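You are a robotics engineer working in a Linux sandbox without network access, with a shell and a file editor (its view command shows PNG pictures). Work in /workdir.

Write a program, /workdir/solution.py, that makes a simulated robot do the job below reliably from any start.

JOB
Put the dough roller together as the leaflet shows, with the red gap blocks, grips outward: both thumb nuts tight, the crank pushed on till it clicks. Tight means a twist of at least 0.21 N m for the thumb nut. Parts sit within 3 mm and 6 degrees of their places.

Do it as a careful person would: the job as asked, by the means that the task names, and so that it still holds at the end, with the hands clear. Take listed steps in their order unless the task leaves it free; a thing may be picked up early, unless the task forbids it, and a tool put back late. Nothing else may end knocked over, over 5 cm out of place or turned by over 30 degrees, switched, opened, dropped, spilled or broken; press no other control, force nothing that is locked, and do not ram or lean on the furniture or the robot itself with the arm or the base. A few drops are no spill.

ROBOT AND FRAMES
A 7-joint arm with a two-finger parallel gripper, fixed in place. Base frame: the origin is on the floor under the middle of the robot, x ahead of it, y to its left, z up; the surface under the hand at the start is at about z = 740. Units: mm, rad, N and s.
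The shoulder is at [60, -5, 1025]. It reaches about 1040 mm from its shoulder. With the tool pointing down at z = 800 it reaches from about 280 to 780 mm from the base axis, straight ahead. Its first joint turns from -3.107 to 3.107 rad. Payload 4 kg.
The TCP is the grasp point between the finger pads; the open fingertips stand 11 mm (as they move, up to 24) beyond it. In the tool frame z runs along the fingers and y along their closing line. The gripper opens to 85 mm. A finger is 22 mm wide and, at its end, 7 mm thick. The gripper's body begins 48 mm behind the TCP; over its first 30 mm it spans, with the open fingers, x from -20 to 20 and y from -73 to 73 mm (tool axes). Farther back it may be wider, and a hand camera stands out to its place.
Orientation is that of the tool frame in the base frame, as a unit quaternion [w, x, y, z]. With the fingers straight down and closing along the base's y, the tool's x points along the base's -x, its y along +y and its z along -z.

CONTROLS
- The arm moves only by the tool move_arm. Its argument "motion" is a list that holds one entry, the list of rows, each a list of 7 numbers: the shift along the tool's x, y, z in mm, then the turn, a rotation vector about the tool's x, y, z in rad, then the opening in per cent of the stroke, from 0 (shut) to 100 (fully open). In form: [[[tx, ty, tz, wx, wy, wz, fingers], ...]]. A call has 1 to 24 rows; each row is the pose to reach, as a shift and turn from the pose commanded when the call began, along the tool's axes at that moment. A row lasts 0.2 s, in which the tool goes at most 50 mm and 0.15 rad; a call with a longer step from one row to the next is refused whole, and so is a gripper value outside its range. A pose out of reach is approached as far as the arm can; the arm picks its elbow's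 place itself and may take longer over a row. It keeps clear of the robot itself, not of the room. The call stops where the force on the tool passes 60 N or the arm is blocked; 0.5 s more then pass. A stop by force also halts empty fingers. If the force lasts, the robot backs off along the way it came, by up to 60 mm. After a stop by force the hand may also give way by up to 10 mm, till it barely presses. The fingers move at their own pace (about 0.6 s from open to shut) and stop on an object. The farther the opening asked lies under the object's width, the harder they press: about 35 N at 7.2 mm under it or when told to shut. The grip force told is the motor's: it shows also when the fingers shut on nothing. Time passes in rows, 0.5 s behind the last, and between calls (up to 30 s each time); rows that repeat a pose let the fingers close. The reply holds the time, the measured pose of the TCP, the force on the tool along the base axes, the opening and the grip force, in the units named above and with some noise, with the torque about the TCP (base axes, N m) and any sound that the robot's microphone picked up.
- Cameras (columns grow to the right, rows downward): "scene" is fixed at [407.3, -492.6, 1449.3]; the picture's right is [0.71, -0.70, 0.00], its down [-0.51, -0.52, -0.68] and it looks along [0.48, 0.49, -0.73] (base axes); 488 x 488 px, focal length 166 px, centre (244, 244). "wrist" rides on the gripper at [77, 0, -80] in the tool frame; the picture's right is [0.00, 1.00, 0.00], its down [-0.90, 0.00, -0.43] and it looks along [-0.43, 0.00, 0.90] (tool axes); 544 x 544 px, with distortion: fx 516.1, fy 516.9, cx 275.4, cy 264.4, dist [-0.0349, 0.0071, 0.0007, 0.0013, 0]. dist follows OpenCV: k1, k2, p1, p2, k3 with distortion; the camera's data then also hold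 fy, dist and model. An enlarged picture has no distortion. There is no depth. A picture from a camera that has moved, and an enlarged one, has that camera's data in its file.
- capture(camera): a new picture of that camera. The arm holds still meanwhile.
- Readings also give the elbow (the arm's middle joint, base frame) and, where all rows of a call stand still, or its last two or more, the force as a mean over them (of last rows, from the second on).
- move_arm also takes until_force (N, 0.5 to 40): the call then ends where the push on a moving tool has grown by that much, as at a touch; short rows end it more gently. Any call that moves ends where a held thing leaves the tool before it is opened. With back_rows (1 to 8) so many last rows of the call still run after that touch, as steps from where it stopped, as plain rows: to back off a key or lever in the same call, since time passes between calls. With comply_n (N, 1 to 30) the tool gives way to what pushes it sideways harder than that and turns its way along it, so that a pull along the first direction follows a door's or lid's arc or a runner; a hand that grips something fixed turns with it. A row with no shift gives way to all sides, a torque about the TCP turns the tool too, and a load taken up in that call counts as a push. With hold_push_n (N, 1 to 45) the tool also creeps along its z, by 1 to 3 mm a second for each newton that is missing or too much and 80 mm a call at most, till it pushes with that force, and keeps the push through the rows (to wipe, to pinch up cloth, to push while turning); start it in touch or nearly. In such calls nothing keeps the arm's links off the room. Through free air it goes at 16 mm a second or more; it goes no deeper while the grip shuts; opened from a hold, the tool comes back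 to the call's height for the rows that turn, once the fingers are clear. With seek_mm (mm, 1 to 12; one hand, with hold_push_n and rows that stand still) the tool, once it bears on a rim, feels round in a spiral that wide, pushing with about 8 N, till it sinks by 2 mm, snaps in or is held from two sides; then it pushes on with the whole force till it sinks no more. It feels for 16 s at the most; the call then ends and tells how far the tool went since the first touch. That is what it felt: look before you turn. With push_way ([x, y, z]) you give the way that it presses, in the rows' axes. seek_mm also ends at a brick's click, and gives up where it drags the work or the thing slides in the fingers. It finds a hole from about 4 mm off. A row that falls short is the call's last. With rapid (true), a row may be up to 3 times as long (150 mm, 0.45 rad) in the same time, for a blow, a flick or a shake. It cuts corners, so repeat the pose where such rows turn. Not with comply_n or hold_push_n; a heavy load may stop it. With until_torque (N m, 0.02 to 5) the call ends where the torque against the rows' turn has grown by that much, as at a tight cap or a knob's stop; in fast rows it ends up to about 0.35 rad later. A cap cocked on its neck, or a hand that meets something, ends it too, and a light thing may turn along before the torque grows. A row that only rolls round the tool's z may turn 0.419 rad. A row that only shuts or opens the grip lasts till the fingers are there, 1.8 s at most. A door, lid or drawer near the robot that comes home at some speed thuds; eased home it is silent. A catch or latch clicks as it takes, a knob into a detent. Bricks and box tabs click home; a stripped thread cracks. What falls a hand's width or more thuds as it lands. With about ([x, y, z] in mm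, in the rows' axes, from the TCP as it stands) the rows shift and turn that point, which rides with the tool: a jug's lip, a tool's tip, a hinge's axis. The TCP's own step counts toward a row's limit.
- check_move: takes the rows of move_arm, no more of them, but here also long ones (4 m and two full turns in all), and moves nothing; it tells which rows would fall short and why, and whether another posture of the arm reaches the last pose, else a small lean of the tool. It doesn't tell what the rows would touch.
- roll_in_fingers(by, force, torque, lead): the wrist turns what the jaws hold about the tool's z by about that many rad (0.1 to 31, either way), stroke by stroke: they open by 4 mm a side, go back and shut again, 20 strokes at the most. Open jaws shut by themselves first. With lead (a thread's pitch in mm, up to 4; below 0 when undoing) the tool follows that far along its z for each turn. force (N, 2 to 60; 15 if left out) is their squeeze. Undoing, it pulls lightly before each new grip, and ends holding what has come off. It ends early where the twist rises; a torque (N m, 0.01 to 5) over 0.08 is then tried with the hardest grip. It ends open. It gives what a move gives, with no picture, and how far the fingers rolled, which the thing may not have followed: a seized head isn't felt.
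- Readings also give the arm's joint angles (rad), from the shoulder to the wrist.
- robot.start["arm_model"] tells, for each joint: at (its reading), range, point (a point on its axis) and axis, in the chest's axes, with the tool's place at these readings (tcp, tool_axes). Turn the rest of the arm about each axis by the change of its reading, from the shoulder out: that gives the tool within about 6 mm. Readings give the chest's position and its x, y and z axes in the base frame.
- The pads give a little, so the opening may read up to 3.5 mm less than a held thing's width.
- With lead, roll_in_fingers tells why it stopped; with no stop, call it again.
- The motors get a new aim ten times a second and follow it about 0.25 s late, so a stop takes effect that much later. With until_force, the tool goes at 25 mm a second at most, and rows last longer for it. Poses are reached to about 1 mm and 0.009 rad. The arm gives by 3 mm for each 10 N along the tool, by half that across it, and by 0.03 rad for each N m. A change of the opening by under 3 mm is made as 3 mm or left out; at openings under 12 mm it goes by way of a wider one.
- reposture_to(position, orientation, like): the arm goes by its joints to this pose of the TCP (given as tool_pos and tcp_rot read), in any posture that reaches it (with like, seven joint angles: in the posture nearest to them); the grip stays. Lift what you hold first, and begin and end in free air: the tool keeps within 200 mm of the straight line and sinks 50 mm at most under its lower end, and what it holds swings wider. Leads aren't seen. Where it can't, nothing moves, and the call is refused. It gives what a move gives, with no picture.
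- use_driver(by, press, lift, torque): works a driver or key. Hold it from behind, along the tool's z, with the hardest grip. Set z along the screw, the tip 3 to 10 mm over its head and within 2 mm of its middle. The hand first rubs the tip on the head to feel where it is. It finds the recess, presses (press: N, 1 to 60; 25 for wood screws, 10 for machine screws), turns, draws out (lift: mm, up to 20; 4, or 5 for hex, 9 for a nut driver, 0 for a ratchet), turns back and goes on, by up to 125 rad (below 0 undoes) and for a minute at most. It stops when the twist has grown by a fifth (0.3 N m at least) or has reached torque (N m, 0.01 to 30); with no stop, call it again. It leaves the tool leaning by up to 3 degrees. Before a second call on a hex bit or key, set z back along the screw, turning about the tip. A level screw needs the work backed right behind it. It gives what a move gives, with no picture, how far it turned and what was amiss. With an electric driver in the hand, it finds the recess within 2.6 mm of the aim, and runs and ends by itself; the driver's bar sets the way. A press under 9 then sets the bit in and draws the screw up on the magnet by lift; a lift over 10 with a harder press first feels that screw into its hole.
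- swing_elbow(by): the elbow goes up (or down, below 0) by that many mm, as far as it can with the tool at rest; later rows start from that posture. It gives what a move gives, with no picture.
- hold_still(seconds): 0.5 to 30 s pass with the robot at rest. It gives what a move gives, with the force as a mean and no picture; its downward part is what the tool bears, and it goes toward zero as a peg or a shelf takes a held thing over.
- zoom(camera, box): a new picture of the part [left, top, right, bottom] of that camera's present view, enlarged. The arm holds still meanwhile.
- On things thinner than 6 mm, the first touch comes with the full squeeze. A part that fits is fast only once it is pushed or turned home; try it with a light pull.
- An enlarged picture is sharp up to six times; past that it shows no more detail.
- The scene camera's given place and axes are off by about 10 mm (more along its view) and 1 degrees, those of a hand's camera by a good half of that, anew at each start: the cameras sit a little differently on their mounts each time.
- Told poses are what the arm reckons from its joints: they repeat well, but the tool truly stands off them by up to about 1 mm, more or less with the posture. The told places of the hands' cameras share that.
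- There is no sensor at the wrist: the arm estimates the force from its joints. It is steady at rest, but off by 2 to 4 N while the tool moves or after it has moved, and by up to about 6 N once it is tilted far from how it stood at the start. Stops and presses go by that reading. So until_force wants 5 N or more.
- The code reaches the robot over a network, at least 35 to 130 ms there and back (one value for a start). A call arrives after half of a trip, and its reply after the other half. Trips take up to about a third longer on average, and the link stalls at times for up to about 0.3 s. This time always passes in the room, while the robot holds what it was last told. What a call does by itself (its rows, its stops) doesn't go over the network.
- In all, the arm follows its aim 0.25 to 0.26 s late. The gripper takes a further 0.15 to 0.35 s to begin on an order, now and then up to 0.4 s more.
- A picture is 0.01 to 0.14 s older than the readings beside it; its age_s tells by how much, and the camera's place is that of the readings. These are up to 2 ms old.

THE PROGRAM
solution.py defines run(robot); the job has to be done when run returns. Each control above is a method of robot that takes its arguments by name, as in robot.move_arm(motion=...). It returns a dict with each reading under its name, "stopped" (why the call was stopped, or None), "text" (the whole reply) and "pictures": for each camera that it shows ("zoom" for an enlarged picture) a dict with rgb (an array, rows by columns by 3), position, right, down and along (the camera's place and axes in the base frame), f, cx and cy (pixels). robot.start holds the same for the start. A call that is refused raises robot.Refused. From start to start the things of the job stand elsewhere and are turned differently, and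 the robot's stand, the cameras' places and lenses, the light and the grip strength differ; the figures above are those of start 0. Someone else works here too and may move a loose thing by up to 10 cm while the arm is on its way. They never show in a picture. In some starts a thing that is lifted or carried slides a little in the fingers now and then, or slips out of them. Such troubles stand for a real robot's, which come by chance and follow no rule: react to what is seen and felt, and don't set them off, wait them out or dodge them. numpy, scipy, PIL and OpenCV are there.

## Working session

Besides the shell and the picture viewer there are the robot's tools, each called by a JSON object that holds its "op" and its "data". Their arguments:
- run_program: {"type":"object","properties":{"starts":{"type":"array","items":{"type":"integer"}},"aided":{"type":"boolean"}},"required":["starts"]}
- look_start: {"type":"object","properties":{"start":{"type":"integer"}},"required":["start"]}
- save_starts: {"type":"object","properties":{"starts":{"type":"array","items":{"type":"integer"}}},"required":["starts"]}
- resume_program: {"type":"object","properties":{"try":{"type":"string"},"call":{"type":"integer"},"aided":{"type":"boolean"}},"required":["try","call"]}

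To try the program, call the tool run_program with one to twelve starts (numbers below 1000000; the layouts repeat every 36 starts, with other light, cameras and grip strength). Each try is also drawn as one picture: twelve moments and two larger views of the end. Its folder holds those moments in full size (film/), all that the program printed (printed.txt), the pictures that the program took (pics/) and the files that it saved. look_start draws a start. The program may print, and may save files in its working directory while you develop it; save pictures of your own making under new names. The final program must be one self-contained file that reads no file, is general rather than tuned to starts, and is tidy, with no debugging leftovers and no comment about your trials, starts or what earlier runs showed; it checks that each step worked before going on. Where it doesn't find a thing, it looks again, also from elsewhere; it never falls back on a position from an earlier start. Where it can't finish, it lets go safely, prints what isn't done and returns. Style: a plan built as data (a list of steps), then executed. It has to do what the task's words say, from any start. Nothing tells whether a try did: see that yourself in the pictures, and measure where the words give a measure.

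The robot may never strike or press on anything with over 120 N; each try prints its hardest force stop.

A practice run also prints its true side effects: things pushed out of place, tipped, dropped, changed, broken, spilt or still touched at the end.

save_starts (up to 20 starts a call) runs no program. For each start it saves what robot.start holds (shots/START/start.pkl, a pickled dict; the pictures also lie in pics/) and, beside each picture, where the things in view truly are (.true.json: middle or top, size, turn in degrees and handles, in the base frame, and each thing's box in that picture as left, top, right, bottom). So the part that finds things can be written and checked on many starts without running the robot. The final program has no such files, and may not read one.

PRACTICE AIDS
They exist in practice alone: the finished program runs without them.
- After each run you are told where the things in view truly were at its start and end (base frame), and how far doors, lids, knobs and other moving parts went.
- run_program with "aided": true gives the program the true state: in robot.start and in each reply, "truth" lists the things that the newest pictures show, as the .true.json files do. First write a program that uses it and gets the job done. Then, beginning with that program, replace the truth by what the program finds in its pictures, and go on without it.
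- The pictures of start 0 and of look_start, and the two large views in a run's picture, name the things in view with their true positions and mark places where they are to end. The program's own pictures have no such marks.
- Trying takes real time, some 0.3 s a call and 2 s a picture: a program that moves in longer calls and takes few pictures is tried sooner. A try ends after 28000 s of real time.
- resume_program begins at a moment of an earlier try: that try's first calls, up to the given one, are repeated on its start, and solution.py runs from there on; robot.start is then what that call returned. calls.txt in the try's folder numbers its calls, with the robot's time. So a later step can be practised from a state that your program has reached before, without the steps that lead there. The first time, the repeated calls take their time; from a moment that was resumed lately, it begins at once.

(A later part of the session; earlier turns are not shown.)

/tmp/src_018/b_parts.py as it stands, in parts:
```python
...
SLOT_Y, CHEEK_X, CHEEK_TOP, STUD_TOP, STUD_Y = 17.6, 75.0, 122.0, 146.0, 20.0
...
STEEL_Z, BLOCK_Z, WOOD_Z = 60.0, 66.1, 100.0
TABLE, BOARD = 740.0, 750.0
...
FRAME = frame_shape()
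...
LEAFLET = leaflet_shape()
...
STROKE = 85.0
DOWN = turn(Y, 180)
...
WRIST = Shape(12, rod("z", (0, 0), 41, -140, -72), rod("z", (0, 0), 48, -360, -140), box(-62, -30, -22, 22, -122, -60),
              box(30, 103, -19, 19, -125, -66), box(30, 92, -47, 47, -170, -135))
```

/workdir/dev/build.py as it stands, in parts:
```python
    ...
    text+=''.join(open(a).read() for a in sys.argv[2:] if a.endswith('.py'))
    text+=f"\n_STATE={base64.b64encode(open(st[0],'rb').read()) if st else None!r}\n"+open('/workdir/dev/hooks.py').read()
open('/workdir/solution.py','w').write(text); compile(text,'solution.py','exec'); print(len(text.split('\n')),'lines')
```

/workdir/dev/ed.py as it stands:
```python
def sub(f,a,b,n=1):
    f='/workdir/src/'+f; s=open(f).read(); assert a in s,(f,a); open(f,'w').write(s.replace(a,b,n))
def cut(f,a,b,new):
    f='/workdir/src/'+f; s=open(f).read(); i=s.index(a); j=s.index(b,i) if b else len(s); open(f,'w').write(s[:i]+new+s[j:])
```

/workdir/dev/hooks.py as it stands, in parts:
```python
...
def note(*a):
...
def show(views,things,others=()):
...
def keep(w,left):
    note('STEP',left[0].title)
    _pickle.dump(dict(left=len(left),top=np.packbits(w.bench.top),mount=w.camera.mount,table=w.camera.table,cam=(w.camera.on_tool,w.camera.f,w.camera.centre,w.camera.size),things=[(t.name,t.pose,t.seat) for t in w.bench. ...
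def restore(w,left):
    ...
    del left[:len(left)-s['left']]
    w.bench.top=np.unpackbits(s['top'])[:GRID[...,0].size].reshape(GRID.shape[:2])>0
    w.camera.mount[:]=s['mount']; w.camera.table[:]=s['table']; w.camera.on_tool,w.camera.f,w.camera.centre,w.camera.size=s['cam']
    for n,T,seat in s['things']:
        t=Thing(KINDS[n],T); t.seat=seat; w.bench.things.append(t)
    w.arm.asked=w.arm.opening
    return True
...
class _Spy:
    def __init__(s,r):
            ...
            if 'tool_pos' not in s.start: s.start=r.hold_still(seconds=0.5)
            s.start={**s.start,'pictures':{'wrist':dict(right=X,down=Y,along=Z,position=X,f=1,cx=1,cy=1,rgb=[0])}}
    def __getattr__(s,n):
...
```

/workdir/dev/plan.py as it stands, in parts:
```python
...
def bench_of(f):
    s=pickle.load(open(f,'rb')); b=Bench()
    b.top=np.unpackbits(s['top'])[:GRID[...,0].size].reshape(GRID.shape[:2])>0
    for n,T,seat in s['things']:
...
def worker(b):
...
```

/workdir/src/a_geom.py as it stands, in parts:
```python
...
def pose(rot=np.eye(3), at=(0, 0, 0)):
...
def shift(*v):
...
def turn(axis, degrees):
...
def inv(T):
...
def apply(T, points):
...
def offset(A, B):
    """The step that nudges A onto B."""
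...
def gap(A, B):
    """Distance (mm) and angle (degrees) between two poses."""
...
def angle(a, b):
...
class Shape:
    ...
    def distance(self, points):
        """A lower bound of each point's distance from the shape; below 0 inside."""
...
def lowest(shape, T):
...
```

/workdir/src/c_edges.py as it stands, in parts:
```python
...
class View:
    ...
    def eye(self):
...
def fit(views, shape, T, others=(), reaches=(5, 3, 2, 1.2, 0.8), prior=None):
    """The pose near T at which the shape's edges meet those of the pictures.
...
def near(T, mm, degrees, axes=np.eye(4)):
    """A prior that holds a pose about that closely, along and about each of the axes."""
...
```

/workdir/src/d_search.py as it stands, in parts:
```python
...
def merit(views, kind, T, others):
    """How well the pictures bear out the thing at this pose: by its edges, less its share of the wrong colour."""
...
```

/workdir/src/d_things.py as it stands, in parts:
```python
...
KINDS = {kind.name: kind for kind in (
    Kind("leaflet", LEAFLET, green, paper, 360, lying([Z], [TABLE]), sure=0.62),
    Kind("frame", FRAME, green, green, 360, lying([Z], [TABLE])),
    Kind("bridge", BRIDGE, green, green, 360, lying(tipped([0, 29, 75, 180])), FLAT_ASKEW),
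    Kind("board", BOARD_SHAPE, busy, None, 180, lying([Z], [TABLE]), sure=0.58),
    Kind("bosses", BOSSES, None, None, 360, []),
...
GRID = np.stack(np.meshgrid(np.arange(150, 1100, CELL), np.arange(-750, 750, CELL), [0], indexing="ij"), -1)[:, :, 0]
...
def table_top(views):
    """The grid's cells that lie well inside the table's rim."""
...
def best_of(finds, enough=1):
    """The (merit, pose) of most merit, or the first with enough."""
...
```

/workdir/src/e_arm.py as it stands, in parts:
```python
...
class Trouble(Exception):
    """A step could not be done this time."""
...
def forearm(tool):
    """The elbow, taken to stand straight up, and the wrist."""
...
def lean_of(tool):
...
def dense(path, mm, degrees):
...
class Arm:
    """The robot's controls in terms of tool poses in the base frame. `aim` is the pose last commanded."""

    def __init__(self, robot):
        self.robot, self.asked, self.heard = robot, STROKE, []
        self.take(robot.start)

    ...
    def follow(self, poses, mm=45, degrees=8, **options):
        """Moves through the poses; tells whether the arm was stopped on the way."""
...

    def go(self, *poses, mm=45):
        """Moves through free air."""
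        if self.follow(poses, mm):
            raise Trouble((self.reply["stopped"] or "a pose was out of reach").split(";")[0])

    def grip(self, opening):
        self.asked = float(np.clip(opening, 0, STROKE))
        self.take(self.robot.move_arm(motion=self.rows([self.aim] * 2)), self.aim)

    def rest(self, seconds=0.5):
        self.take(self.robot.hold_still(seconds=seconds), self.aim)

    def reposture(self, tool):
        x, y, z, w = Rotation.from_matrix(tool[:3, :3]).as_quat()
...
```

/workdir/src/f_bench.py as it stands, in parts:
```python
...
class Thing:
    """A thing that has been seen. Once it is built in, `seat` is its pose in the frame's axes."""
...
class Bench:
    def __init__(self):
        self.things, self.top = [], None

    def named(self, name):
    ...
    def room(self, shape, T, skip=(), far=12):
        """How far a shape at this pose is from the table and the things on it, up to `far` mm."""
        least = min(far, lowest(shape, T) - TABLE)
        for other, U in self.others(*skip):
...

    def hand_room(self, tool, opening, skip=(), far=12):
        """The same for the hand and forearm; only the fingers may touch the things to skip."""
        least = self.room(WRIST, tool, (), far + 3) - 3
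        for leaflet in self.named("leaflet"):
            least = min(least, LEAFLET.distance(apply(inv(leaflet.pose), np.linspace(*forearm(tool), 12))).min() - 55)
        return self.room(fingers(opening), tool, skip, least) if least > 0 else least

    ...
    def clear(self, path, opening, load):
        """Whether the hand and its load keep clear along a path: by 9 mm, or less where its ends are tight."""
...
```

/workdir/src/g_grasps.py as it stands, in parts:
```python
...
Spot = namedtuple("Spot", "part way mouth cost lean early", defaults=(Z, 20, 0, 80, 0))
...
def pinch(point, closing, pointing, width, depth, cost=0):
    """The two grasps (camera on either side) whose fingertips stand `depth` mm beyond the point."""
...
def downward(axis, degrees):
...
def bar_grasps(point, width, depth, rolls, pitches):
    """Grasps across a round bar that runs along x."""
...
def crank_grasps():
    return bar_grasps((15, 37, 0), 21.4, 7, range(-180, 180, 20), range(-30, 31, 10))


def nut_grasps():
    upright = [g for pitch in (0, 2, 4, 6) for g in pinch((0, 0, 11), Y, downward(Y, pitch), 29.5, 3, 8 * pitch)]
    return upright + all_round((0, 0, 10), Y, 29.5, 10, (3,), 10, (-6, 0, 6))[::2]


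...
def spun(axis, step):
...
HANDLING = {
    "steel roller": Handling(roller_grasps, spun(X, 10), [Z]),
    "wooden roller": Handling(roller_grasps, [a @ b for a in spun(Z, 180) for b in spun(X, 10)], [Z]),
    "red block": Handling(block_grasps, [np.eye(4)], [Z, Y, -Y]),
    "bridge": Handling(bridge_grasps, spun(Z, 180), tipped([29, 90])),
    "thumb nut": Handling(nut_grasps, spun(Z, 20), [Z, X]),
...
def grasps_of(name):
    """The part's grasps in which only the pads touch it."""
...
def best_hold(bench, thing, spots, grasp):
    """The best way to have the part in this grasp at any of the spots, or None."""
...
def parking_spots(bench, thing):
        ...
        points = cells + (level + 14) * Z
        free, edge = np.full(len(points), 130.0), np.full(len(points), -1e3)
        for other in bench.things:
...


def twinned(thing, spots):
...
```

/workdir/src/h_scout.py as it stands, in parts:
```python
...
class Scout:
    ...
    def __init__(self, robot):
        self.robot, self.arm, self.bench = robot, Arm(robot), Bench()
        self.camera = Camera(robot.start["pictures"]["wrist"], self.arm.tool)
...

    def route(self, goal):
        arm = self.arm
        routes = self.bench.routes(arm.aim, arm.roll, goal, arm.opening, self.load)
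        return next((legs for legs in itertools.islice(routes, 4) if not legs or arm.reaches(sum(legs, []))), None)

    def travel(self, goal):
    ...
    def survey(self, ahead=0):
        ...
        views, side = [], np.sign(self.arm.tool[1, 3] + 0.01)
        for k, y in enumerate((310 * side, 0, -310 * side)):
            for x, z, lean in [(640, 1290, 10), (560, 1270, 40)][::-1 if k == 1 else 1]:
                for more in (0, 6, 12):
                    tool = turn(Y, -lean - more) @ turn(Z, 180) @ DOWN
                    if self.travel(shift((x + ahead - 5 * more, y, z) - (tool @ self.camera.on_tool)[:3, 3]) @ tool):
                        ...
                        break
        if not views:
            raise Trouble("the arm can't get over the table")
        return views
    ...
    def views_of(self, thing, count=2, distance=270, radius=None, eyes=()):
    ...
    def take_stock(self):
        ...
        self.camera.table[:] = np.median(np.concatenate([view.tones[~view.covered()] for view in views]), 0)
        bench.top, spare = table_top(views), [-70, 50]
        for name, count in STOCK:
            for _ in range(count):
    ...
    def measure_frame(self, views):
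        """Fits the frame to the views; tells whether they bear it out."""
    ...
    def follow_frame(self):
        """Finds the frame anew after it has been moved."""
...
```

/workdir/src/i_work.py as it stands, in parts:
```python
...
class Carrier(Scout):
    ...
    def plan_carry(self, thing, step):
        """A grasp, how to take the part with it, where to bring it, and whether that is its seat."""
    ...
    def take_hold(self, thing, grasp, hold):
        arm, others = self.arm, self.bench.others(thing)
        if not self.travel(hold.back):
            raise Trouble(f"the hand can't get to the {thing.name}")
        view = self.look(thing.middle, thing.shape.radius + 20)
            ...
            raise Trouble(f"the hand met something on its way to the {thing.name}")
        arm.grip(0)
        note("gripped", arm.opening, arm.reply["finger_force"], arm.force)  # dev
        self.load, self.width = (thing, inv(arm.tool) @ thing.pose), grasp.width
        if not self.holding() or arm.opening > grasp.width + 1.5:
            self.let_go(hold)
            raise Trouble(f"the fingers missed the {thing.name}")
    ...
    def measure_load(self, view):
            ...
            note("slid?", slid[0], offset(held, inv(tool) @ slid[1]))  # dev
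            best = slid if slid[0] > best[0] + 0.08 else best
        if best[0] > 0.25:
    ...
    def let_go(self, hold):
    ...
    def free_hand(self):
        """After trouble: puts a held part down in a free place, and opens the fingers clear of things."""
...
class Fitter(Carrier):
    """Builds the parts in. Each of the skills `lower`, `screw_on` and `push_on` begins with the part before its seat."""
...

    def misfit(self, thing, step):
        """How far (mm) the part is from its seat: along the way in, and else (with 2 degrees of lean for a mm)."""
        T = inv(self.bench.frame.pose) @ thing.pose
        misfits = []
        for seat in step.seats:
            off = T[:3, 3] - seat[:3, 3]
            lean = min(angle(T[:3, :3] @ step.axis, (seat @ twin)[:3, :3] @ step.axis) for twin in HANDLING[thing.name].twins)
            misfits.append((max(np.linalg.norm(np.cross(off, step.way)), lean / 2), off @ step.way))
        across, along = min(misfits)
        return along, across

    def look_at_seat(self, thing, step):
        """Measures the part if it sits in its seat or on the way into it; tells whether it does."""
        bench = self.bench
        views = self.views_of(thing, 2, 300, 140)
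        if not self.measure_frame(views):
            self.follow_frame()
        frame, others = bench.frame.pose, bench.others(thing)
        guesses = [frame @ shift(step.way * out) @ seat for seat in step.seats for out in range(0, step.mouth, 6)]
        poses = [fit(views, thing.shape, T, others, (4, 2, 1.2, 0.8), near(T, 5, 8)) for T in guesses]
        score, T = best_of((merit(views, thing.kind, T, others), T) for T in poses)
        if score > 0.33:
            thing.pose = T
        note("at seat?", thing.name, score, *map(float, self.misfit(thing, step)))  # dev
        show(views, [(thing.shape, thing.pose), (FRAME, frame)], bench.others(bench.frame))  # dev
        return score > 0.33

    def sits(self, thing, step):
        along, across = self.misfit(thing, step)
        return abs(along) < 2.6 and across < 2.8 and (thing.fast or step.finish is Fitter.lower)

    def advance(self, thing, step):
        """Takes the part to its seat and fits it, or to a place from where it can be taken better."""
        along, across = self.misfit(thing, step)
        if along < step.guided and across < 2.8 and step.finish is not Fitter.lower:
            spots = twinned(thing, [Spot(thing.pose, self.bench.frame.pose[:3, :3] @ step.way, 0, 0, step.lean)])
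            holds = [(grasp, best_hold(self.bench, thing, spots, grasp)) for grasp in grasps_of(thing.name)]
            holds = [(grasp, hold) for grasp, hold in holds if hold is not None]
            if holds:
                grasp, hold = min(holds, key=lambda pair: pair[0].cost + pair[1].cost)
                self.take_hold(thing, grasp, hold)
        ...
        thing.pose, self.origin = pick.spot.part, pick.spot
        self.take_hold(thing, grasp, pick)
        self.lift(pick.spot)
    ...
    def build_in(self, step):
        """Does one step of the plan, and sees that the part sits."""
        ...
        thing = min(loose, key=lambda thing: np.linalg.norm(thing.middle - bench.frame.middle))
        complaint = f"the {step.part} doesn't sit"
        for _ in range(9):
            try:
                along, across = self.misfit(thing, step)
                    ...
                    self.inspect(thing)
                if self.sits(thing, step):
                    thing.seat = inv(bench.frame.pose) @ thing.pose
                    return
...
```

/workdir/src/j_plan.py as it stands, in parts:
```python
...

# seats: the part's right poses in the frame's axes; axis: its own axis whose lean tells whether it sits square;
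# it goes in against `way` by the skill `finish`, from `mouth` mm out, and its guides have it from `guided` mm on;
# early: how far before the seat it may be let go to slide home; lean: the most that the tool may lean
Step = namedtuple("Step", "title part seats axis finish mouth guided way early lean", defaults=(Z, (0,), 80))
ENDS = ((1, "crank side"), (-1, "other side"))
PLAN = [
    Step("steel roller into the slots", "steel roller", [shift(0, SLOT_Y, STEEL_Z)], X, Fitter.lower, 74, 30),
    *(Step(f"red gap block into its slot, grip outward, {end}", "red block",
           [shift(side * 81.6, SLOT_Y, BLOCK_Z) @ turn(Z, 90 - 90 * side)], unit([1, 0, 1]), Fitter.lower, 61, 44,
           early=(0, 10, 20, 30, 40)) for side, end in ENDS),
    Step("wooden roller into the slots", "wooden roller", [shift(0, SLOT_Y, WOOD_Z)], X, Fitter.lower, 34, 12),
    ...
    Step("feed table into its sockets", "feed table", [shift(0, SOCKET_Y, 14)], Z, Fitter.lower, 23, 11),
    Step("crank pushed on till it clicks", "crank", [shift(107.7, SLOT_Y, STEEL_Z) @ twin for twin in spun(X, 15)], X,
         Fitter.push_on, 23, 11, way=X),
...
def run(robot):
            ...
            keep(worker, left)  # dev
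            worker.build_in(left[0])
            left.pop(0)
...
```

View /tmp/m.jpg

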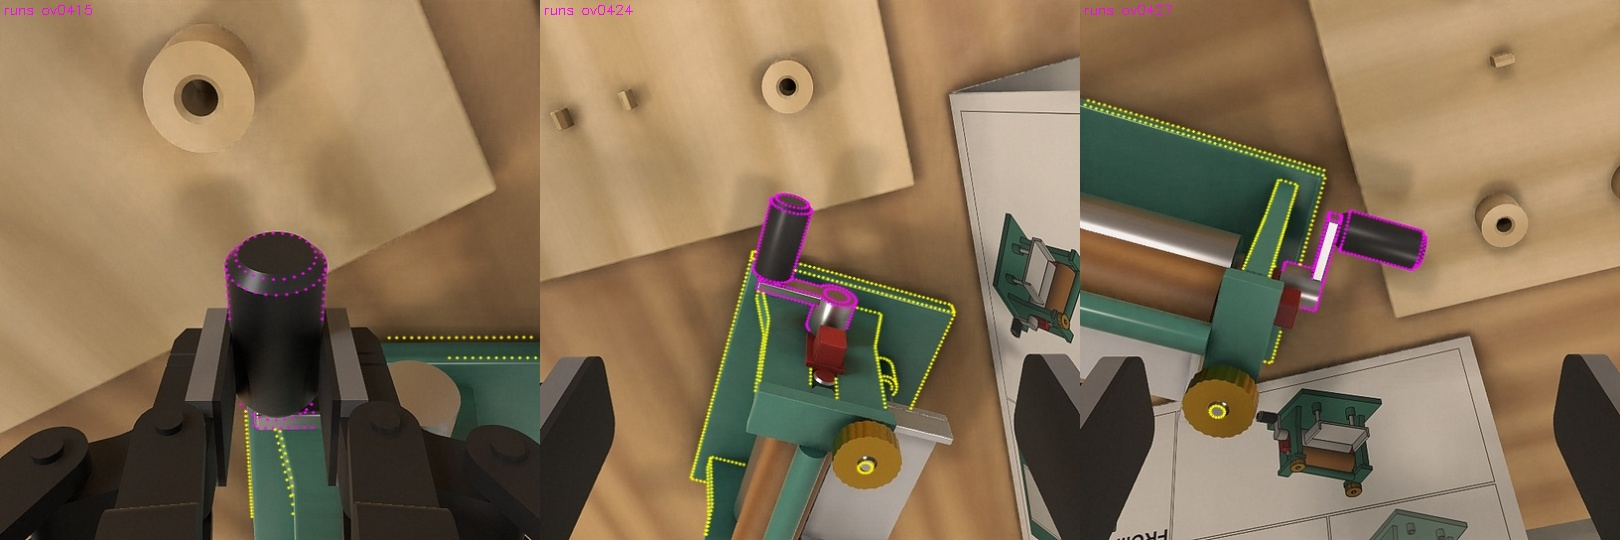

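```bash
cd /workdir && cp -r src /tmp/src_019 && cat > dev/e30.py <<'E'
from ed import *
# ---- arm
sub('e_arm.py','''        self.robot, self.asked, self.heard = robot, STROKE, []''','''        self.robot, self.asked, self.heard, self.bumps = robot, STROKE, [], []''')
sub('e_arm.py','''`aim` is the pose last commanded."""''','''`aim` is the pose that rows count from."""''')
cut('e_arm.py','    def go(self','    def grip','''    def go(self, *poses, mm=45):
        """Moves through free air. After a bump it notes the place and goes back a little the way it came."""
        path = [self.aim, *dense([self.aim, *poses], 15, 3)]
        if self.follow(poses, mm):
            why = (self.reply["stopped"] or "the arm fell short").split(";")[0]
            if "held thing" not in why:
                self.bumps.append(self.tool)
                at = int(np.argmin([sum(gap(T, self.tool)) for T in path]))
                self.follow(path[max(at - 5, 0):max(at, 1)][::-1], 15)
            raise Trouble(why)
        self.aim = self.tool

''')
cut('e_arm.py','    def rest(self',None,'')
s=open('/workdir/src/e_arm.py').read().rstrip('\n')+'\n'; open('/workdir/src/e_arm.py','w').write(s)
# ---- bench
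sub('f_bench.py','''    def __init__(self):
        self.things, self.top = [], None
''','''    """`top` marks the grid's cells on the table; the hand keeps between its `ends` (in y), where walls may stand."""

    def __init__(self, scene_camera):
        self.things, self.top, self.ends, self.scene_camera = [], None, (-np.inf, np.inf), scene_camera

    def set_top(self, top):
        self.top, self.ends = top, (GRID[top][:, 1].min() - 20, GRID[top][:, 1].max() + 20)
''')
sub('f_bench.py','''from the table and the things on it, up to `far` mm."""
        least = min(far, lowest(shape, T) - TABLE)''','''from the table, its ends and the things on it, up to `far` mm."""
        _, y, z = apply(T, shape.corners).T
        least = min(far, z.min() - TABLE, y.min() - self.ends[0], self.ends[1] - y.max())''')
sub('f_bench.py','''        least = self.room(WRIST, tool, (), far + 3) - 3
        for leaflet in self.named("leaflet"):
            least = min(least, LEAFLET.distance(apply(inv(leaflet.pose), np.linspace(*forearm(tool), 12))).min() - 55)''',
'''        links = np.linspace(*forearm(tool), 12)
        least = min(self.room(WRIST, tool, (), far + 3) - 3, np.linalg.norm(links - self.scene_camera, axis=1).min() - 75)
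        for leaflet in self.named("leaflet"):
            least = min(least, LEAFLET.distance(apply(inv(leaflet.pose), links)).min() - 55)''')
# ---- grasps
sub('g_grasps.py','''    return bar_grasps((15, 37, 0), 21.4, 7, range(-180, 180, 20), range(-30, 31, 10))''',
'''    return [g._replace(cost=x - 15) for x in (15, 31)
            for g in bar_grasps((x, 37, 0), 21.4, 7, range(-180, 180, 20), range(-30, 31, 10))]''')
sub('g_grasps.py','pinch((0, 0, 11), Y, downward(Y, pitch), 29.5, 3, 8 * pitch)','pinch((0, 0, 11), Y, downward(Y, pitch), 29.5, 6.5, 8 * pitch)')
sub('g_grasps.py','''        free, edge = np.full(len(points), 130.0), np.full(len(points), -1e3)''',
'''        free = np.minimum(np.abs(points[:, 1:2] - bench.ends).min(1) - 50, 130)
        edge = np.full(len(points), -1e3)''')
# ---- scout
sub('h_scout.py','''Arm(robot), Bench()''','''Arm(robot), Bench(robot.start["pictures"]["scene"]["position"])''')
sub('h_scout.py','''        arm = self.arm
        routes = self.bench.routes(arm.aim, arm.roll, goal, arm.opening, self.load)
''','''        def unbumped(legs):
            path = dense([arm.aim, *sum(legs, [])], 14, 7)
            return not any(max(gap(T, bump)) < 20 for bump in arm.bumps for T in path)

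        arm = self.arm
        routes = filter(unbumped, self.bench.routes(arm.aim, arm.roll, goal, arm.opening, self.load))
''')
sub('h_scout.py','''enumerate((310 * side, 0, -310 * side))''','''enumerate((265 * side, 0, -265 * side))''')
sub('h_scout.py','''tool = turn(Y, -lean - more) @ turn(Z, 180) @ DOWN''','''tool = turn(X, y / 36) @ turn(Y, -lean - more) @ turn(Z, 180) @ DOWN''')
sub('h_scout.py','''        bench.top, spare = table_top(views), [-70, 50]
''','''        bench.set_top(table_top(views))
        spare = [-70, 50]
''')
sub('h_scout.py','''        if not views:
            raise Trouble(f"the camera can't get''','''        if not views and not eyes:
            raise Trouble(f"the camera can't get''')
# ---- work
sub('i_work.py','''        arm, others = self.arm, self.bench.others(thing)
        if not self.travel(hold.back):''','''        arm, others = self.arm, self.bench.others(thing)
        thing.pose, self.origin = hold.spot.part, hold.spot
        if not self.travel(hold.back):''')
sub('i_work.py','''        arm.grip(0)
        note("gripped", arm.opening, arm.reply["finger_force"], arm.force)  # dev
        self.load, self.width = (thing, inv(arm.tool) @ thing.pose), grasp.width
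''','''        arm.grip(0)
        note("gripped", arm.opening, arm.reply["finger_force"], arm.force, offset(np.eye(4), inv(arm.tool) @ tool))  # dev
        along_pads = (inv(arm.tool) @ tool)[:3, 3] * (1, 0, 1)
        self.load, self.width = (thing, shift(along_pads) @ inv(grasp.tool)), grasp.width
''')
sub('i_work.py','''best = slid if slid[0] > best[0] + 0.08 else best''','''best = slid if slid[0] > max(best[0] + 0.12, 0.45) else best''')
cut('i_work.py','    def misfit(','    def advance(','''    def misfit(self, thing, step):
        """How far (mm) the part is from its seat: along the way in, and else (with 2 degrees of lean for a mm)."""
        T = inv(self.bench.frame.pose) @ thing.pose
        misfits = []
        for seat in step.seats:
            off = T[:3, 3] - seat[:3, 3]
            lean = min(angle(T[:3, :3] @ step.axis, (seat @ twin)[:3, :3] @ step.axis) for twin in HANDLING[thing.name].twins)
            misfits.append((max(np.linalg.norm(np.cross(off, step.way)), lean / 2), off @ step.way))
        across, along = min(misfits)
        return along, across

    def in_place(self, thing, step):
        along, across = self.misfit(thing, step)
        return abs(along) < 2.6 and across < (4.5 if thing.fast else 2.8)

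    def look_at_seat(self, thing, step):
        """Measures the part if it sits in its seat or on the way into it, twice if in doubt; tells whether it does."""
        bench, views = self.bench, []
        for _ in range(2):
            views += self.views_of(thing, 2, 300, 140, [view.eye for view in views])
            if not self.measure_frame(views):
                self.follow_frame()
            frame, others = bench.frame.pose, bench.others(thing)
            guesses = [frame @ shift(step.way * out) @ seat for seat in step.seats for out in range(0, step.mouth, 6)]
            poses = [fit(views, thing.shape, T, others, (4, 2, 1.2, 0.8), near(T, 5, 8)) for T in guesses]
            score, T = best_of((merit(views, thing.kind, T, others), T) for T in poses)
            if score > 0.33:
                thing.pose = T
            note("at seat?", thing.name, score, *map(float, self.misfit(thing, step)))  # dev
            show(views, [(thing.shape, thing.pose), (FRAME, frame)], bench.others(bench.frame))  # dev
            if score < 0.2 or score > 0.33 and self.in_place(thing, step):
                break
        return score > 0.33

    def hold_through(self, thing, spots):
        """The best grasp for having the part at each of these lists of spots in turn, and its holds; or None."""
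        options = []
        for grasp in grasps_of(thing.name):
            holds = list(itertools.takewhile(bool, (best_hold(self.bench, thing, choice, grasp) for choice in spots)))
            if len(holds) == len(spots):
                options.append((grasp.cost + sum(hold.cost for hold in holds), grasp, holds))
        return min(options, key=lambda option: option[0])[1:] if options else None

''')
cut('i_work.py','        along, across = self.misfit(thing, step)\n        if along < step.guided and','        self.take_hold(thing, grasp, pick)','''        along, across = self.misfit(thing, step)
        if along < step.guided and across < 4.5 and step.finish is not Fitter.lower:
            spot = Spot(thing.pose, self.bench.frame.pose[:3, :3] @ step.way, 0, 0, step.lean)
            found = self.hold_through(thing, [twinned(thing, [spot])])
            if found is None:
                raise Trouble(f"the hand can't get at the {thing.name}")
            grasp, (hold,) = found
            self.take_hold(thing, grasp, hold)
            seat = spot._replace(part=shift(-spot.way * along) @ thing.pose, mouth=step.mouth)
            return step.finish(self, hold._replace(spot=seat), step)
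        grasp, pick, put, to_seat = self.plan_carry(thing, step)
''')
sub('i_work.py','''                if self.sits(thing, step):
''','''                if self.in_place(thing, step) and (thing.fast or step.finish is Fitter.lower):
''')
sub('i_work.py','''        complaint = f"the {step.part} doesn't sit"
''','''        complaint = f"the {step.part} doesn't sit"
        self.arm.bumps.clear()
''')
s=open('/workdir/src/i_work.py').read()+'''
    def swing_crank(self, crank, degrees):
        """Turns the crank by its handle: by that much, or by as much of it as one grasp allows."""
        axis = self.bench.frame.pose @ shift(0, SLOT_Y, STEEL_Z)
        for share in (1, 0.7, 0.5, 0.35, 0.2):
            arc = [axis @ turn(X, part) @ inv(axis) @ crank.pose for part in np.linspace(0, share * degrees, 9)]
            found = self.hold_through(crank, [[Spot(T, Z, 0)] for T in arc[::4]])
            if found is not None:
                grasp, holds = found
                note("swing", degrees, share, float(grasp.cost), [round(float(h.cost), 1) for h in holds], [round(lean_of(h.tool)) for h in holds])  # dev
                self.take_hold(crank, grasp, holds[0])
                start = inv(holds[0].tool) @ self.arm.aim
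                self.arm.follow([T @ grasp.tool @ start for T in arc[1:]], 4, 4, until_force=14)
                note("swung", self.arm.force, self.arm.reply["stopped"])  # dev
                return self.let_go(holds[-1])
        raise Trouble("the hand can't get at the crank")

    def hang_crank(self, step):
        """Brings the crank's handle straight down, as the leaflet shows it."""
        crank = self.bench.named(step.part)[0]
        crank.seat = None
        for _ in range(7):
            _, y, z = (inv(self.bench.frame.pose) @ crank.pose)[:3, 1]
            off = np.degrees(np.arctan2(y, -z))
            note("crank off", float(off))  # dev
            if abs(off) < 3.5:
                return
            try:
                self.swing_crank(crank, -off)
            except Trouble as trouble:
                note("TROUBLE", trouble, self.arm.tool)  # dev
                self.free_hand()
            if not (self.look_at_seat(crank, step) and self.in_place(crank, step)):
                raise Trouble("the crank no longer sits")
        raise Trouble("the crank's handle doesn't come down")
'''
open('/workdir/src/i_work.py','w').write(s)
# ---- plan
cut('j_plan.py','# seats:','PLAN = [','''# seats: the part's right poses in the frame's axes; axis: its own axis whose lean tells whether it sits square;
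# it goes in against `way` by the skill `finish`, from `mouth` mm out, and its guides have it from `guided` mm on;
# early: how far before the seat it may be let go to slide home; lean: the most that the tool may lean;
# do: what carries the step out and checks it
Step = namedtuple("Step", "title part seats axis finish mouth guided way early lean do",
                  defaults=(Z, (0,), 80, Fitter.build_in))
ENDS = ((1, "crank side"), (-1, "other side"))
CRANK_SEATS = [shift(107.7, SLOT_Y, STEEL_Z) @ twin for twin in spun(X, 15)]
''')
cut('j_plan.py','    Step("crank pushed on',']\n\n\ndef run','''    Step("crank pushed on till it clicks", "crank", CRANK_SEATS, X, Fitter.push_on, 23, 11, way=X),
    Step("crank's handle straight down", "crank", CRANK_SEATS, X, None, 1, 0, way=X, do=Fitter.hang_crank),
''')
sub('j_plan.py','worker.build_in(left[0])','left[0].do(worker, left[0])')
E
cd dev && python e30.py && cd .. && python - <<'E'
s=open('dev/hooks.py').read()
s=s.replace("w.bench.top=np.unpackbits(s['top'])[:GRID[...,0].size].reshape(GRID.shape[:2])>0","w.bench.set_top(np.unpackbits(s['top'])[:GRID[...,0].size].reshape(GRID.shape[:2])>0)")
s=s.replace("t=Thing(KINDS[n],T); t.seat=seat;","t=Thing(KINDS[n],T); t.seat=seat; t.fast=seat is not None and n in('crank','thumb nut');")
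s=s.replace("cy=1,rgb=[0])}}","cy=1,rgb=[0]),'scene':dict(position=[0,0,3000])}}")
s=s.replace("note('STEP',left[0].title)","note('STEP',left[0].title, w.bench.ends if len(left)==len(PLAN) else '')")
open('dev/hooks.py','w').write(s)
s=open('dev/plan.py').read()
s=s.replace("b=Bench()","b=Bench([0,0,3000])").replace("b.top=np.unpackbits(s['top'])[:GRID[...,0].size].reshape(GRID.shape[:2])>0","b.set_top(np.unpackbits(s['top'])[:GRID[...,0].size].reshape(GRID.shape[:2])>0)")
open('dev/plan.py','w').write(s)
E
cat > dev/t24.py <<'E'
from plan import *
import time
# crank swing feasibility, offline
for d in sorted(glob.glob('/workdir/runs/019_start*')):
    st=sorted(glob.glob(d+'/state*.pkl'))
    if len(st)<9: continue
    b=bench_of(st[-1]); w=worker(b); c=b.named('crank')[0]; axis=b.frame.pose@shift(0,SLOT_Y,STEEL_Z)
    for a0 in (0,180,60):
        c.pose=b.frame.pose@shift(107.7,SLOT_Y,STEEL_Z)@turn(X,a0); out=[]; t0=time.time()
        for _ in range(6):
            _,y,z=(inv(b.frame.pose)@c.pose)[:3,1]; off=np.degrees(np.arctan2(y,-z))
            if abs(off)<3.5: break
            for share in (1,0.7,0.5,0.35,0.2):
                arc=[axis@turn(X,p)@inv(axis)@c.pose for p in np.linspace(0,-share*off,9)]
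                f=w.hold_through(c,[[Spot(T,Z,0)] for T in arc[::4]])
                if f: break
            if not f: out.append('FAIL'); break
            out.append((round(off),share,f[0].cost,[round(h.cost) for h in f[1]],[round(lean_of(h.tool)) for h in f[1]])); c.pose=arc[-1]
        print(d[-8:],a0,out,round(time.time()-t0))
E
cd dev && python t24.py
```

```text
9_start1 0 [(90, 0.7, 0, [5, 5, 17], [36, 32, 51]), (27, 1, 0, [5, 4, 4], [34, 30, 32])] 4
9_start1 180 [(-90, 0.7, 0, [12, 6, 4], [64, 40, 30]), (-27, 1, 0, [5, 4, 5], [34, 30, 32])] 2
9_start1 60 [(150, 0.5, 0, [3, 3, 10], [22, 20, 55]), (75, 0.7, 16, [6, 3, 6], [32, 20, 33]), (23, 1, 0, [5, 4, 4], [32, 30, 32])] 8
_start13 0 [(90, 0.7, 0, [12, 6, 4], [64, 40, 30]), (27, 1, 0, [5, 4, 4], [34, 30, 31])] 2
_start13 180 [(-90, 0.7, 0, [5, 5, 15], [36, 32, 51]), (-27, 1, 0, [5, 4, 4], [34, 30, 32])] 3
_start13 60 [(150, 0.5, 16, [14, 10, 6], [61, 25, 18]), (75, 1, 0, [15, 6, 4], [69, 40, 31])] 4
_start15 0 [(90, 0.7, 0, [10, 7, 5], [49, 31, 37]), (27, 1, 0, [7, 6, 11], [34, 30, 31])] 3
_start15 180 [(-90, 0.7, 0, [5, 5, 14], [35, 32, 51]), (-27, 1, 0, [9, 6, 7], [34, 30, 32])] 3
_start15 60 [(150, 0.5, 0, [6, 2, 5], [41, 10, 36]), (75, 1, 0, [16, 8, 11], [69, 40, 31])] 6
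_start32 0 [(90, 0.7, 0, [5, 5, 13], [35, 32, 51]), (27, 1, 0, [5, 6, 8], [30, 34, 41])] 3
_start32 180 [(-90, 0.5, 16, [12, 7, 7], [64, 46, 33]), (-45, 1, 16, [14, 7, 5], [60, 43, 31])] 2
_start32 60 [(150, 0.5, 0, [6, 2, 5], [41, 10, 36]), (75, 0.7, 0, [4, 4, 12], [11, 23, 48]), (22, 1, 0, [5, 6, 8], [31, 35, 41])] 7
9_start4 0 [(90, 0.5, 0, [5, 5, 7], [35, 30, 38]), (45, 0.7, 0, [5, 5, 19], [33, 30, 34]), (13, 1, 0, [5, 6, 10], [30, 30, 31])] 6
9_start4 180 [(-90, 0.7, 0, [13, 7, 4], [64, 40, 30]), (-27, 1, 0, [5, 5, 5], [34, 30, 31])] 2
9_start4 60 [(150, 0.35, 0, [3, 2, 5], [20, 6, 32]), (98, 0.5, 0, [3, 3, 9], [12, 19, 42]), (49, 0.7, 0, [5, 4, 19], [35, 30, 33]), (15, 1, 0, [5, 6, 10], [30, 30, 31])] 12
9_start9 0 [(90, 0.7, 0, [12, 6, 5], [64, 40, 30]), (27, 1, 0, [8, 6, 8], [34, 30, 32])] 1
9_start9 180 [(-90, 0.5, 0, [6, 4, 6], [36, 30, 38]), (-45, 0.7, 0, [5, 4, 10], [33, 30, 34]), (-14, 1, 0, [6, 6, 7], [30, 30, 32])] 8
9_start9 60 [(150, 0.35, 0, [12, 8, 3], [62, 39, 21]), (97, 0.7, 0, [14, 7, 4], [71, 44, 30]), (29, 1, 0, [8, 6, 8], [35, 30, 32])] 5
```

```bash
cd /workdir && cat > dev/e31.py <<'E'
from ed import *
cut('i_work.py','    def hold_through','    def advance(','''    def hold_through(self, thing, spots):
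        """The cost, grasp and holds of the best way to have the part at each of these lists of spots in turn."""
        options = [(np.inf, None, [])]
        for grasp in grasps_of(thing.name):
            holds = list(itertools.takewhile(bool, (best_hold(self.bench, thing, choice, grasp) for choice in spots)))
            if len(holds) == len(spots):
                options.append((grasp.cost / 2 + sum(hold.cost for hold in holds), grasp, holds))
        return min(options, key=lambda option: option[0])

''')
sub('i_work.py','''            found = self.hold_through(thing, [twinned(thing, [spot])])
            if found is None:
                raise Trouble(f"the hand can't get at the {thing.name}")
            grasp, (hold,) = found
            self.take_hold(thing, grasp, hold)
            seat = spot._replace(part=shift(-spot.way * along) @ thing.pose, mouth=step.mouth)
            return step.finish(self, hold._replace(spot=seat), step)''','''            _, grasp, holds = self.hold_through(thing, [twinned(thing, [spot])])
            if not holds:
                raise Trouble(f"the hand can't get at the {thing.name}")
            self.take_hold(thing, grasp, holds[0])
            seat = spot._replace(part=shift(-spot.way * along) @ thing.pose, mouth=step.mouth)
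            return step.finish(self, holds[0]._replace(spot=seat), step)''')
cut('i_work.py','    def swing_crank','    def hang_crank','''    def swing_crank(self, crank, degrees):
        """Turns the crank by its handle: by that much, or by as much of it as one grasp handily allows."""
        arm, axis, options = self.arm, self.bench.frame.pose @ shift(0, SLOT_Y, STEEL_Z), []
        for stroke in {np.clip(degrees, -most, most) for most in (50, 33, 20)}:
            arc = [axis @ turn(X, part) @ inv(axis) @ crank.pose for part in np.linspace(0, stroke, 9)]
            cost, grasp, holds = self.hold_through(crank, [[Spot(T, Z, 0)] for T in arc[::4]])
            options.append((cost - 0.4 * abs(stroke), grasp, holds, arc))
        _, grasp, holds, arc = min(options, key=lambda option: option[0])
        if not holds:
            raise Trouble("the hand can't get at the crank")
        note("swing", float(degrees), gap(arc[0], arc[-1])[1], float(grasp.cost), [round(float(h.cost), 1) for h in holds], [round(lean_of(h.tool)) for h in holds])  # dev
        self.take_hold(crank, grasp, holds[0])
        held = inv(arc[0]) @ arm.aim
        arm.follow([T @ held for T in arc[1:]], 4, 4, until_force=14)
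        note("swung", arm.force, arm.reply["stopped"])  # dev
        self.let_go(min(holds, key=lambda hold: gap(hold.tool, arm.tool)[1]))

''')
sub('i_work.py','for _ in range(7):\n            _, y, z','for _ in range(9):\n            _, y, z')
E
cd dev && python e31.py && cd .. && python dev/build.py dev && python -c "import ast;ast.parse(open('solution.py').read())"
```

```text
1966 lines
```

{"op": "run_program", "data": {"starts": [36,38,41,43,52,58]}}

```text
start 36: the program ran to its end; ended at 432 s after 152 calls; force stops 0; side effects: none; picture: runs/020_start36/film.png
truly, at the start (base frame, mm): dough roller frame middle [535.0, -82.0, 813.0], turned 77.0 degrees; steel roller middle [664.0, -340.0, 768.0], turned 0.0 degrees; wooden roller middle [589.0, -350.0, 768.0], turned 0.0 degrees; feed table middle [437.0, -354.0, 770.0], turned -38.0 degrees; red gap block middle [454.0, 133.0, 764.0], turned 53.0 degrees; red gap block middle [555.0, 111.0, 750.0], turned 170.0 degrees; top bridge middle [452.0, 262.0, 765.0], turned -83.0 degrees; thumb nut middle [687.0, 147.0, 757.0], turned -149.0 degrees; thumb nut middle [628.0, 68.0, 747.0], turned 101.0 degrees; roller crank middle [554.0, 247.0, 761.0], turned -178.0 degrees; dough roller leaflet middle [305.0, -63.0, 873.0], turned 92.0 degrees; crank board middle [570.0, 244.0, 745.0], turned 92.0 degrees; blue gap block middle [614.0, 277.0, 763.0], turned -88.0 degrees
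truly, at the end (base frame, mm): dough roller frame middle [535.0, -82.0, 813.0], turned 77.0 degrees; steel roller middle [520.0, -69.0, 800.0], turned 167.0 degrees; wooden roller middle [589.0, -350.0, 768.0], turned 0.0 degrees; feed table middle [437.0, -354.0, 770.0], turned -38.0 degrees; red gap block middle [454.0, 133.0, 764.0], turned 53.0 degrees; red gap block middle [628.0, 16.0, 756.0], turned 169.0 degrees; top bridge middle [452.0, 262.0, 765.0], turned -83.0 degrees; thumb nut middle [687.0, 147.0, 757.0], turned -149.0 degrees; thumb nut middle [628.0, 68.0, 747.0], turned 101.0 degrees; roller crank middle [554.0, 247.0, 761.0], turned -178.0 degrees; crank board middle [570.0, 244.0, 745.0], turned 92.0 degrees; blue gap block middle [614.0, 277.0, 763.0], turned -88.0 degrees; dough roller leaflet middle [305.0, -63.0, 873.0], turned 92.0 degrees; roller board middle [570.0, -340.0, 755.0], turned 90.0 degrees
Stopped: no way was found to carry the red block. Not done: red gap block into its slot, grip outward, crank side; red gap block into its slot, grip outward, other side; wooden roller into the slots; bridge onto the studs; thumb nut tight on its stud, crank side; thumb nut tight on its stud, other side; feed table into its sockets; crank pushed on till it clicks; crank's handle straight down.

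start 38: the program ran to its end; ended at 987 s after 454 calls; force stops 0; side effects: none; picture: runs/020_start38/film.png
truly, at the start (base frame, mm): dough roller frame middle [538.0, -65.0, 813.0], turned -64.0 degrees; steel roller middle [664.0, -387.0, 768.0], turned 0.0 degrees; wooden roller middle [589.0, -397.0, 768.0], turned 0.0 degrees; feed table middle [470.0, -425.0, 789.0], turned -170.0 degrees; red gap block middle [489.0, 244.0, 764.0], turned -111.0 degrees; red gap block middle [573.0, 257.0, 764.0], turned 79.0 degrees; top bridge middle [404.0, 223.0, 755.0], turned 88.0 degrees; thumb nut middle [651.0, 87.0, 757.0], turned -91.0 degrees; thumb nut middle [708.0, 42.0, 747.0], turned 173.0 degrees; roller crank middle [554.0, 183.0, 761.0], turned -180.0 degrees; crank board middle [570.0, 180.0, 745.0], turned 90.0 degrees; dough roller leaflet middle [298.0, -119.0, 873.0], turned 90.0 degrees; blue gap block middle [615.0, 211.0, 763.0], turned -90.0 degrees; blue gap block middle [615.0, 269.0, 763.0], turned 90.0 degrees
truly, at the end (base frame, mm): dough roller frame middle [538.0, -65.0, 813.0], turned -64.0 degrees; steel roller middle [558.0, -65.0, 800.0], turned 26.0 degrees; wooden roller middle [553.0, -57.0, 840.0], turned 26.0 degrees; feed table middle [506.0, -80.0, 793.0], turned -64.0 degrees; red gap block middle [590.0, -130.0, 820.0], turned -64.0 degrees; top bridge middle [554.0, -56.0, 861.0], turned -63.0 degrees; thumb nut middle [569.0, -133.0, 877.0], turned 76.0 degrees; thumb nut middle [539.0, 19.0, 877.0], turned -107.0 degrees; roller crank middle [605.0, -164.0, 782.0], turned -154.0 degrees; roller board middle [569.0, -387.0, 755.0], turned 90.0 degrees; dough roller leaflet middle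 [298.0, -119.0, 873.0], turned 90.0 degrees; crank board middle [570.0, 180.0, 745.0], turned 90.0 degrees

start 41: the program ran to its end; ended at 193 s after 120 calls; force stops 0; side effects: none; picture: runs/020_start41/film.png
truly, at the start (base frame, mm): dough roller frame middle [613.0, -135.0, 813.0], turned 76.0 degrees; steel roller middle [714.0, -390.0, 768.0], turned 0.0 degrees; wooden roller middle [639.0, -400.0, 768.0], turned 0.0 degrees; feed table middle [506.0, -345.0, 789.0], turned -106.0 degrees; red gap block middle [617.0, 51.0, 750.0], turned 44.0 degrees; top bridge middle [472.0, 228.0, 760.0], turned -145.0 degrees; thumb nut middle [701.0, 28.0, 747.0], turned 122.0 degrees; roller crank middle [605.0, 183.0, 761.0], turned 180.0 degrees; dough roller leaflet middle [355.0, -110.0, 873.0], turned 90.0 degrees; roller board middle [620.0, -390.0, 755.0], turned 90.0 degrees
truly, at the end (base frame, mm): dough roller frame middle [613.0, -135.0, 813.0], turned 76.0 degrees; steel roller middle [598.0, -121.0, 800.0], turned 166.0 degrees; wooden roller middle [639.0, -400.0, 768.0], turned 0.0 degrees; feed table middle [506.0, -345.0, 789.0], turned -106.0 degrees; red gap block middle [617.0, 51.0, 750.0], turned 44.0 degrees; red gap block middle [617.0, 256.0, 764.0], turned -112.0 degrees; top bridge middle [472.0, 228.0, 760.0], turned -145.0 degrees; thumb nut middle [736.0, 192.0, 757.0], turned -97.0 degrees; thumb nut middle [701.0, 28.0, 747.0], turned 122.0 degrees; roller crank middle [605.0, 183.0, 761.0], turned 180.0 degrees; crank board middle [620.0, 180.0, 745.0], turned 90.0 degrees; blue gap block middle [665.0, 211.0, 763.0], turned -90.0 degrees; dough roller leaflet middle [355.0, -110.0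, 873.0], turned 90.0 degrees; blue gap block middle [665.0, 269.0, 763.0], turned 90.0 degrees; roller board middle [620.0, -390.0, 755.0], turned 90.0 degrees
Stopped: no way was found to carry the red block. Not done: red gap block into its slot, grip outward, crank side; red gap block into its slot, grip outward, other side; wooden roller into the slots; bridge onto the studs; thumb nut tight on its stud, crank side; thumb nut tight on its stud, other side; feed table into its sockets; crank pushed on till it clicks; crank's handle straight down.

start 43: the program ran to its end; ended at 823 s after 339 calls; force stops 0; side effects: none; picture: runs/020_start43/film.png
truly, at the start (base frame, mm): dough roller frame middle [602.0, -52.0, 813.0], turned 178.0 degrees; steel roller middle [711.0, -340.0, 768.0], turned -4.0 degrees; wooden roller middle [635.0, -345.0, 768.0], turned -4.0 degrees; feed table middle [485.0, -368.0, 775.0], turned 178.0 degrees; red gap block middle [602.0, 85.0, 750.0], turned -22.0 degrees; red gap block middle [722.0, 311.0, 764.0], turned 7.0 degrees; top bridge middle [513.0, 236.0, 765.0], turned 89.0 degrees; thumb nut middle [786.0, 169.0, 747.0], turned 138.0 degrees; thumb nut middle [708.0, 78.0, 747.0], turned -119.0 degrees; roller crank middle [596.0, 239.0, 761.0], turned 179.0 degrees; dough roller leaflet middle [355.0, -60.0, 873.0], turned 90.0 degrees; crank board middle [611.0, 235.0, 745.0], turned 89.0 degrees; blue gap block middle [656.0, 266.0, 763.0], turned -91.0 degrees
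truly, at the end (base frame, mm): dough roller frame middle [602.0, -52.0, 813.0], turned 178.0 degrees; steel roller middle [592.0, -69.0, 800.0], turned 88.0 degrees; wooden roller middle [602.0, -70.0, 840.0], turned 88.0 degrees; feed table middle [603.0, -16.0, 793.0], turned 178.0 degrees; red gap block middle [520.0, -66.0, 820.0], turned 177.0 degrees; top bridge middle [601.0, -70.0, 861.0], turned -2.0 degrees; thumb nut middle [676.0, -92.0, 877.0], turned 66.0 degrees; thumb nut middle [527.0, -47.0, 877.0], turned 115.0 degrees; roller crank middle [483.0, -65.0, 781.0], turned -91.0 degrees; dough roller leaflet middle [353.0, -60.0, 873.0], turned 90.0 degrees; crank board middle [611.0, 235.0, 745.0], turned 89.0 degrees; roller board middle [616.0, -333.0, 755.0], turned 86.0 degrees

start 52: the program ran to its end; ended at 399 s after 119 calls; force stops 0; side effects: none; picture: runs/020_start52/film.png
truly, at the start (base frame, mm): dough roller frame middle [647.0, -102.0, 813.0], turned 178.0 degrees; steel roller middle [665.0, -372.0, 768.0], turned -2.0 degrees; wooden roller middle [590.0, -380.0, 768.0], turned -2.0 degrees; feed table middle [512.0, -437.0, 789.0], turned -90.0 degrees; red gap block middle [480.0, 53.0, 756.0], turned -67.0 degrees; red gap block middle [662.0, 255.0, 764.0], turned 137.0 degrees; top bridge middle [473.0, 200.0, 765.0], turned 93.0 degrees; thumb nut middle [632.0, 128.0, 757.0], turned 178.0 degrees; thumb nut middle [688.0, 11.0, 747.0], turned -102.0 degrees; roller crank middle [555.0, 208.0, 761.0], turned -177.0 degrees; blue gap block middle [611.0, 296.0, 763.0], turned 93.0 degrees; blue gap block middle [614.0, 239.0, 763.0], turned -87.0 degrees; crank board middle [571.0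, 205.0, 745.0], turned 93.0 degrees
truly, at the end (base frame, mm): dough roller frame middle [647.0, -102.0, 813.0], turned 178.0 degrees; steel roller middle [637.0, -119.0, 800.0], turned -92.0 degrees; wooden roller middle [588.0, -380.0, 768.0], turned -2.0 degrees; feed table middle [511.0, -437.0, 789.0], turned -90.0 degrees; red gap block middle [480.0, 53.0, 756.0], turned -67.0 degrees; red gap block middle [662.0, 255.0, 764.0], turned 137.0 degrees; top bridge middle [473.0, 200.0, 765.0], turned 93.0 degrees; thumb nut middle [632.0, 128.0, 757.0], turned 178.0 degrees; thumb nut middle [688.0, 11.0, 747.0], turned -102.0 degrees; roller crank middle [555.0, 208.0, 761.0], turned -177.0 degrees; crank board middle [571.0, 205.0, 745.0], turned 93.0 degrees; blue gap block middle [614.0, 239.0, 763.0], turned -87.0 degrees; dough roller leaflet middle [306.0, -102.0, 873.0], turned 91.0 degrees
Stopped: no way was found to carry the red block. Not done: red gap block into its slot, grip outward, crank side; red gap block into its slot, grip outward, other side; wooden roller into the slots; bridge onto the studs; thumb nut tight on its stud, crank side; thumb nut tight on its stud, other side; feed table into its sockets; crank pushed on till it clicks; crank's handle straight down.

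start 58: the program ran to its end; ended at 492 s after 329 calls; force stops 0; side effects: none; picture: runs/020_start58/film.png
truly, at the start (base frame, mm): dough roller frame middle [688.0, -54.0, 813.0], turned -173.0 degrees; steel roller middle [755.0, -314.0, 768.0], turned 2.0 degrees; wooden roller middle [681.0, -327.0, 768.0], turned 2.0 degrees; feed table middle [581.0, -309.0, 789.0], turned 6.0 degrees; red gap block middle [550.0, 76.0, 750.0], turned -160.0 degrees; top bridge middle [563.0, 232.0, 765.0], turned 88.0 degrees; thumb nut middle [726.0, 63.0, 747.0], turned 176.0 degrees; thumb nut middle [757.0, 113.0, 757.0], turned -14.0 degrees; roller crank middle [646.0, 233.0, 761.0], turned 178.0 degrees; dough roller leaflet middle [405.0, -60.0, 873.0], turned 90.0 degrees; crank board middle [661.0, 229.0, 745.0], turned 88.0 degrees; blue gap block middle [709.0, 316.0, 763.0], turned 88.0 degrees; roller board middle [661.0, -318.0, 755.0], turned 92.0 degrees
truly, at the end (base frame, mm): dough roller frame middle [688.0, -54.0, 813.0], turned -173.0 degrees; wooden roller middle [685.0, -330.0, 768.0], turned 3.0 degrees; feed table middle [584.0, -310.0, 789.0], turned 6.0 degrees; top bridge middle [563.0, 232.0, 765.0], turned 88.0 degrees; roller crank middle [646.0, 233.0, 761.0], turned 178.0 degrees; roller board middle [665.0, -319.0, 755.0], turned 93.0 degrees; dough roller leaflet middle [405.0, -60.0, 873.0], turned 90.0 degrees
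Stopped: the fingers missed the wooden roller. Not done: wooden roller into the slots; bridge onto the studs; thumb nut tight on its stud, crank side; thumb nut tight on its stud, other side; feed table into its sockets; crank pushed on till it clicks; crank's handle straight down.
```

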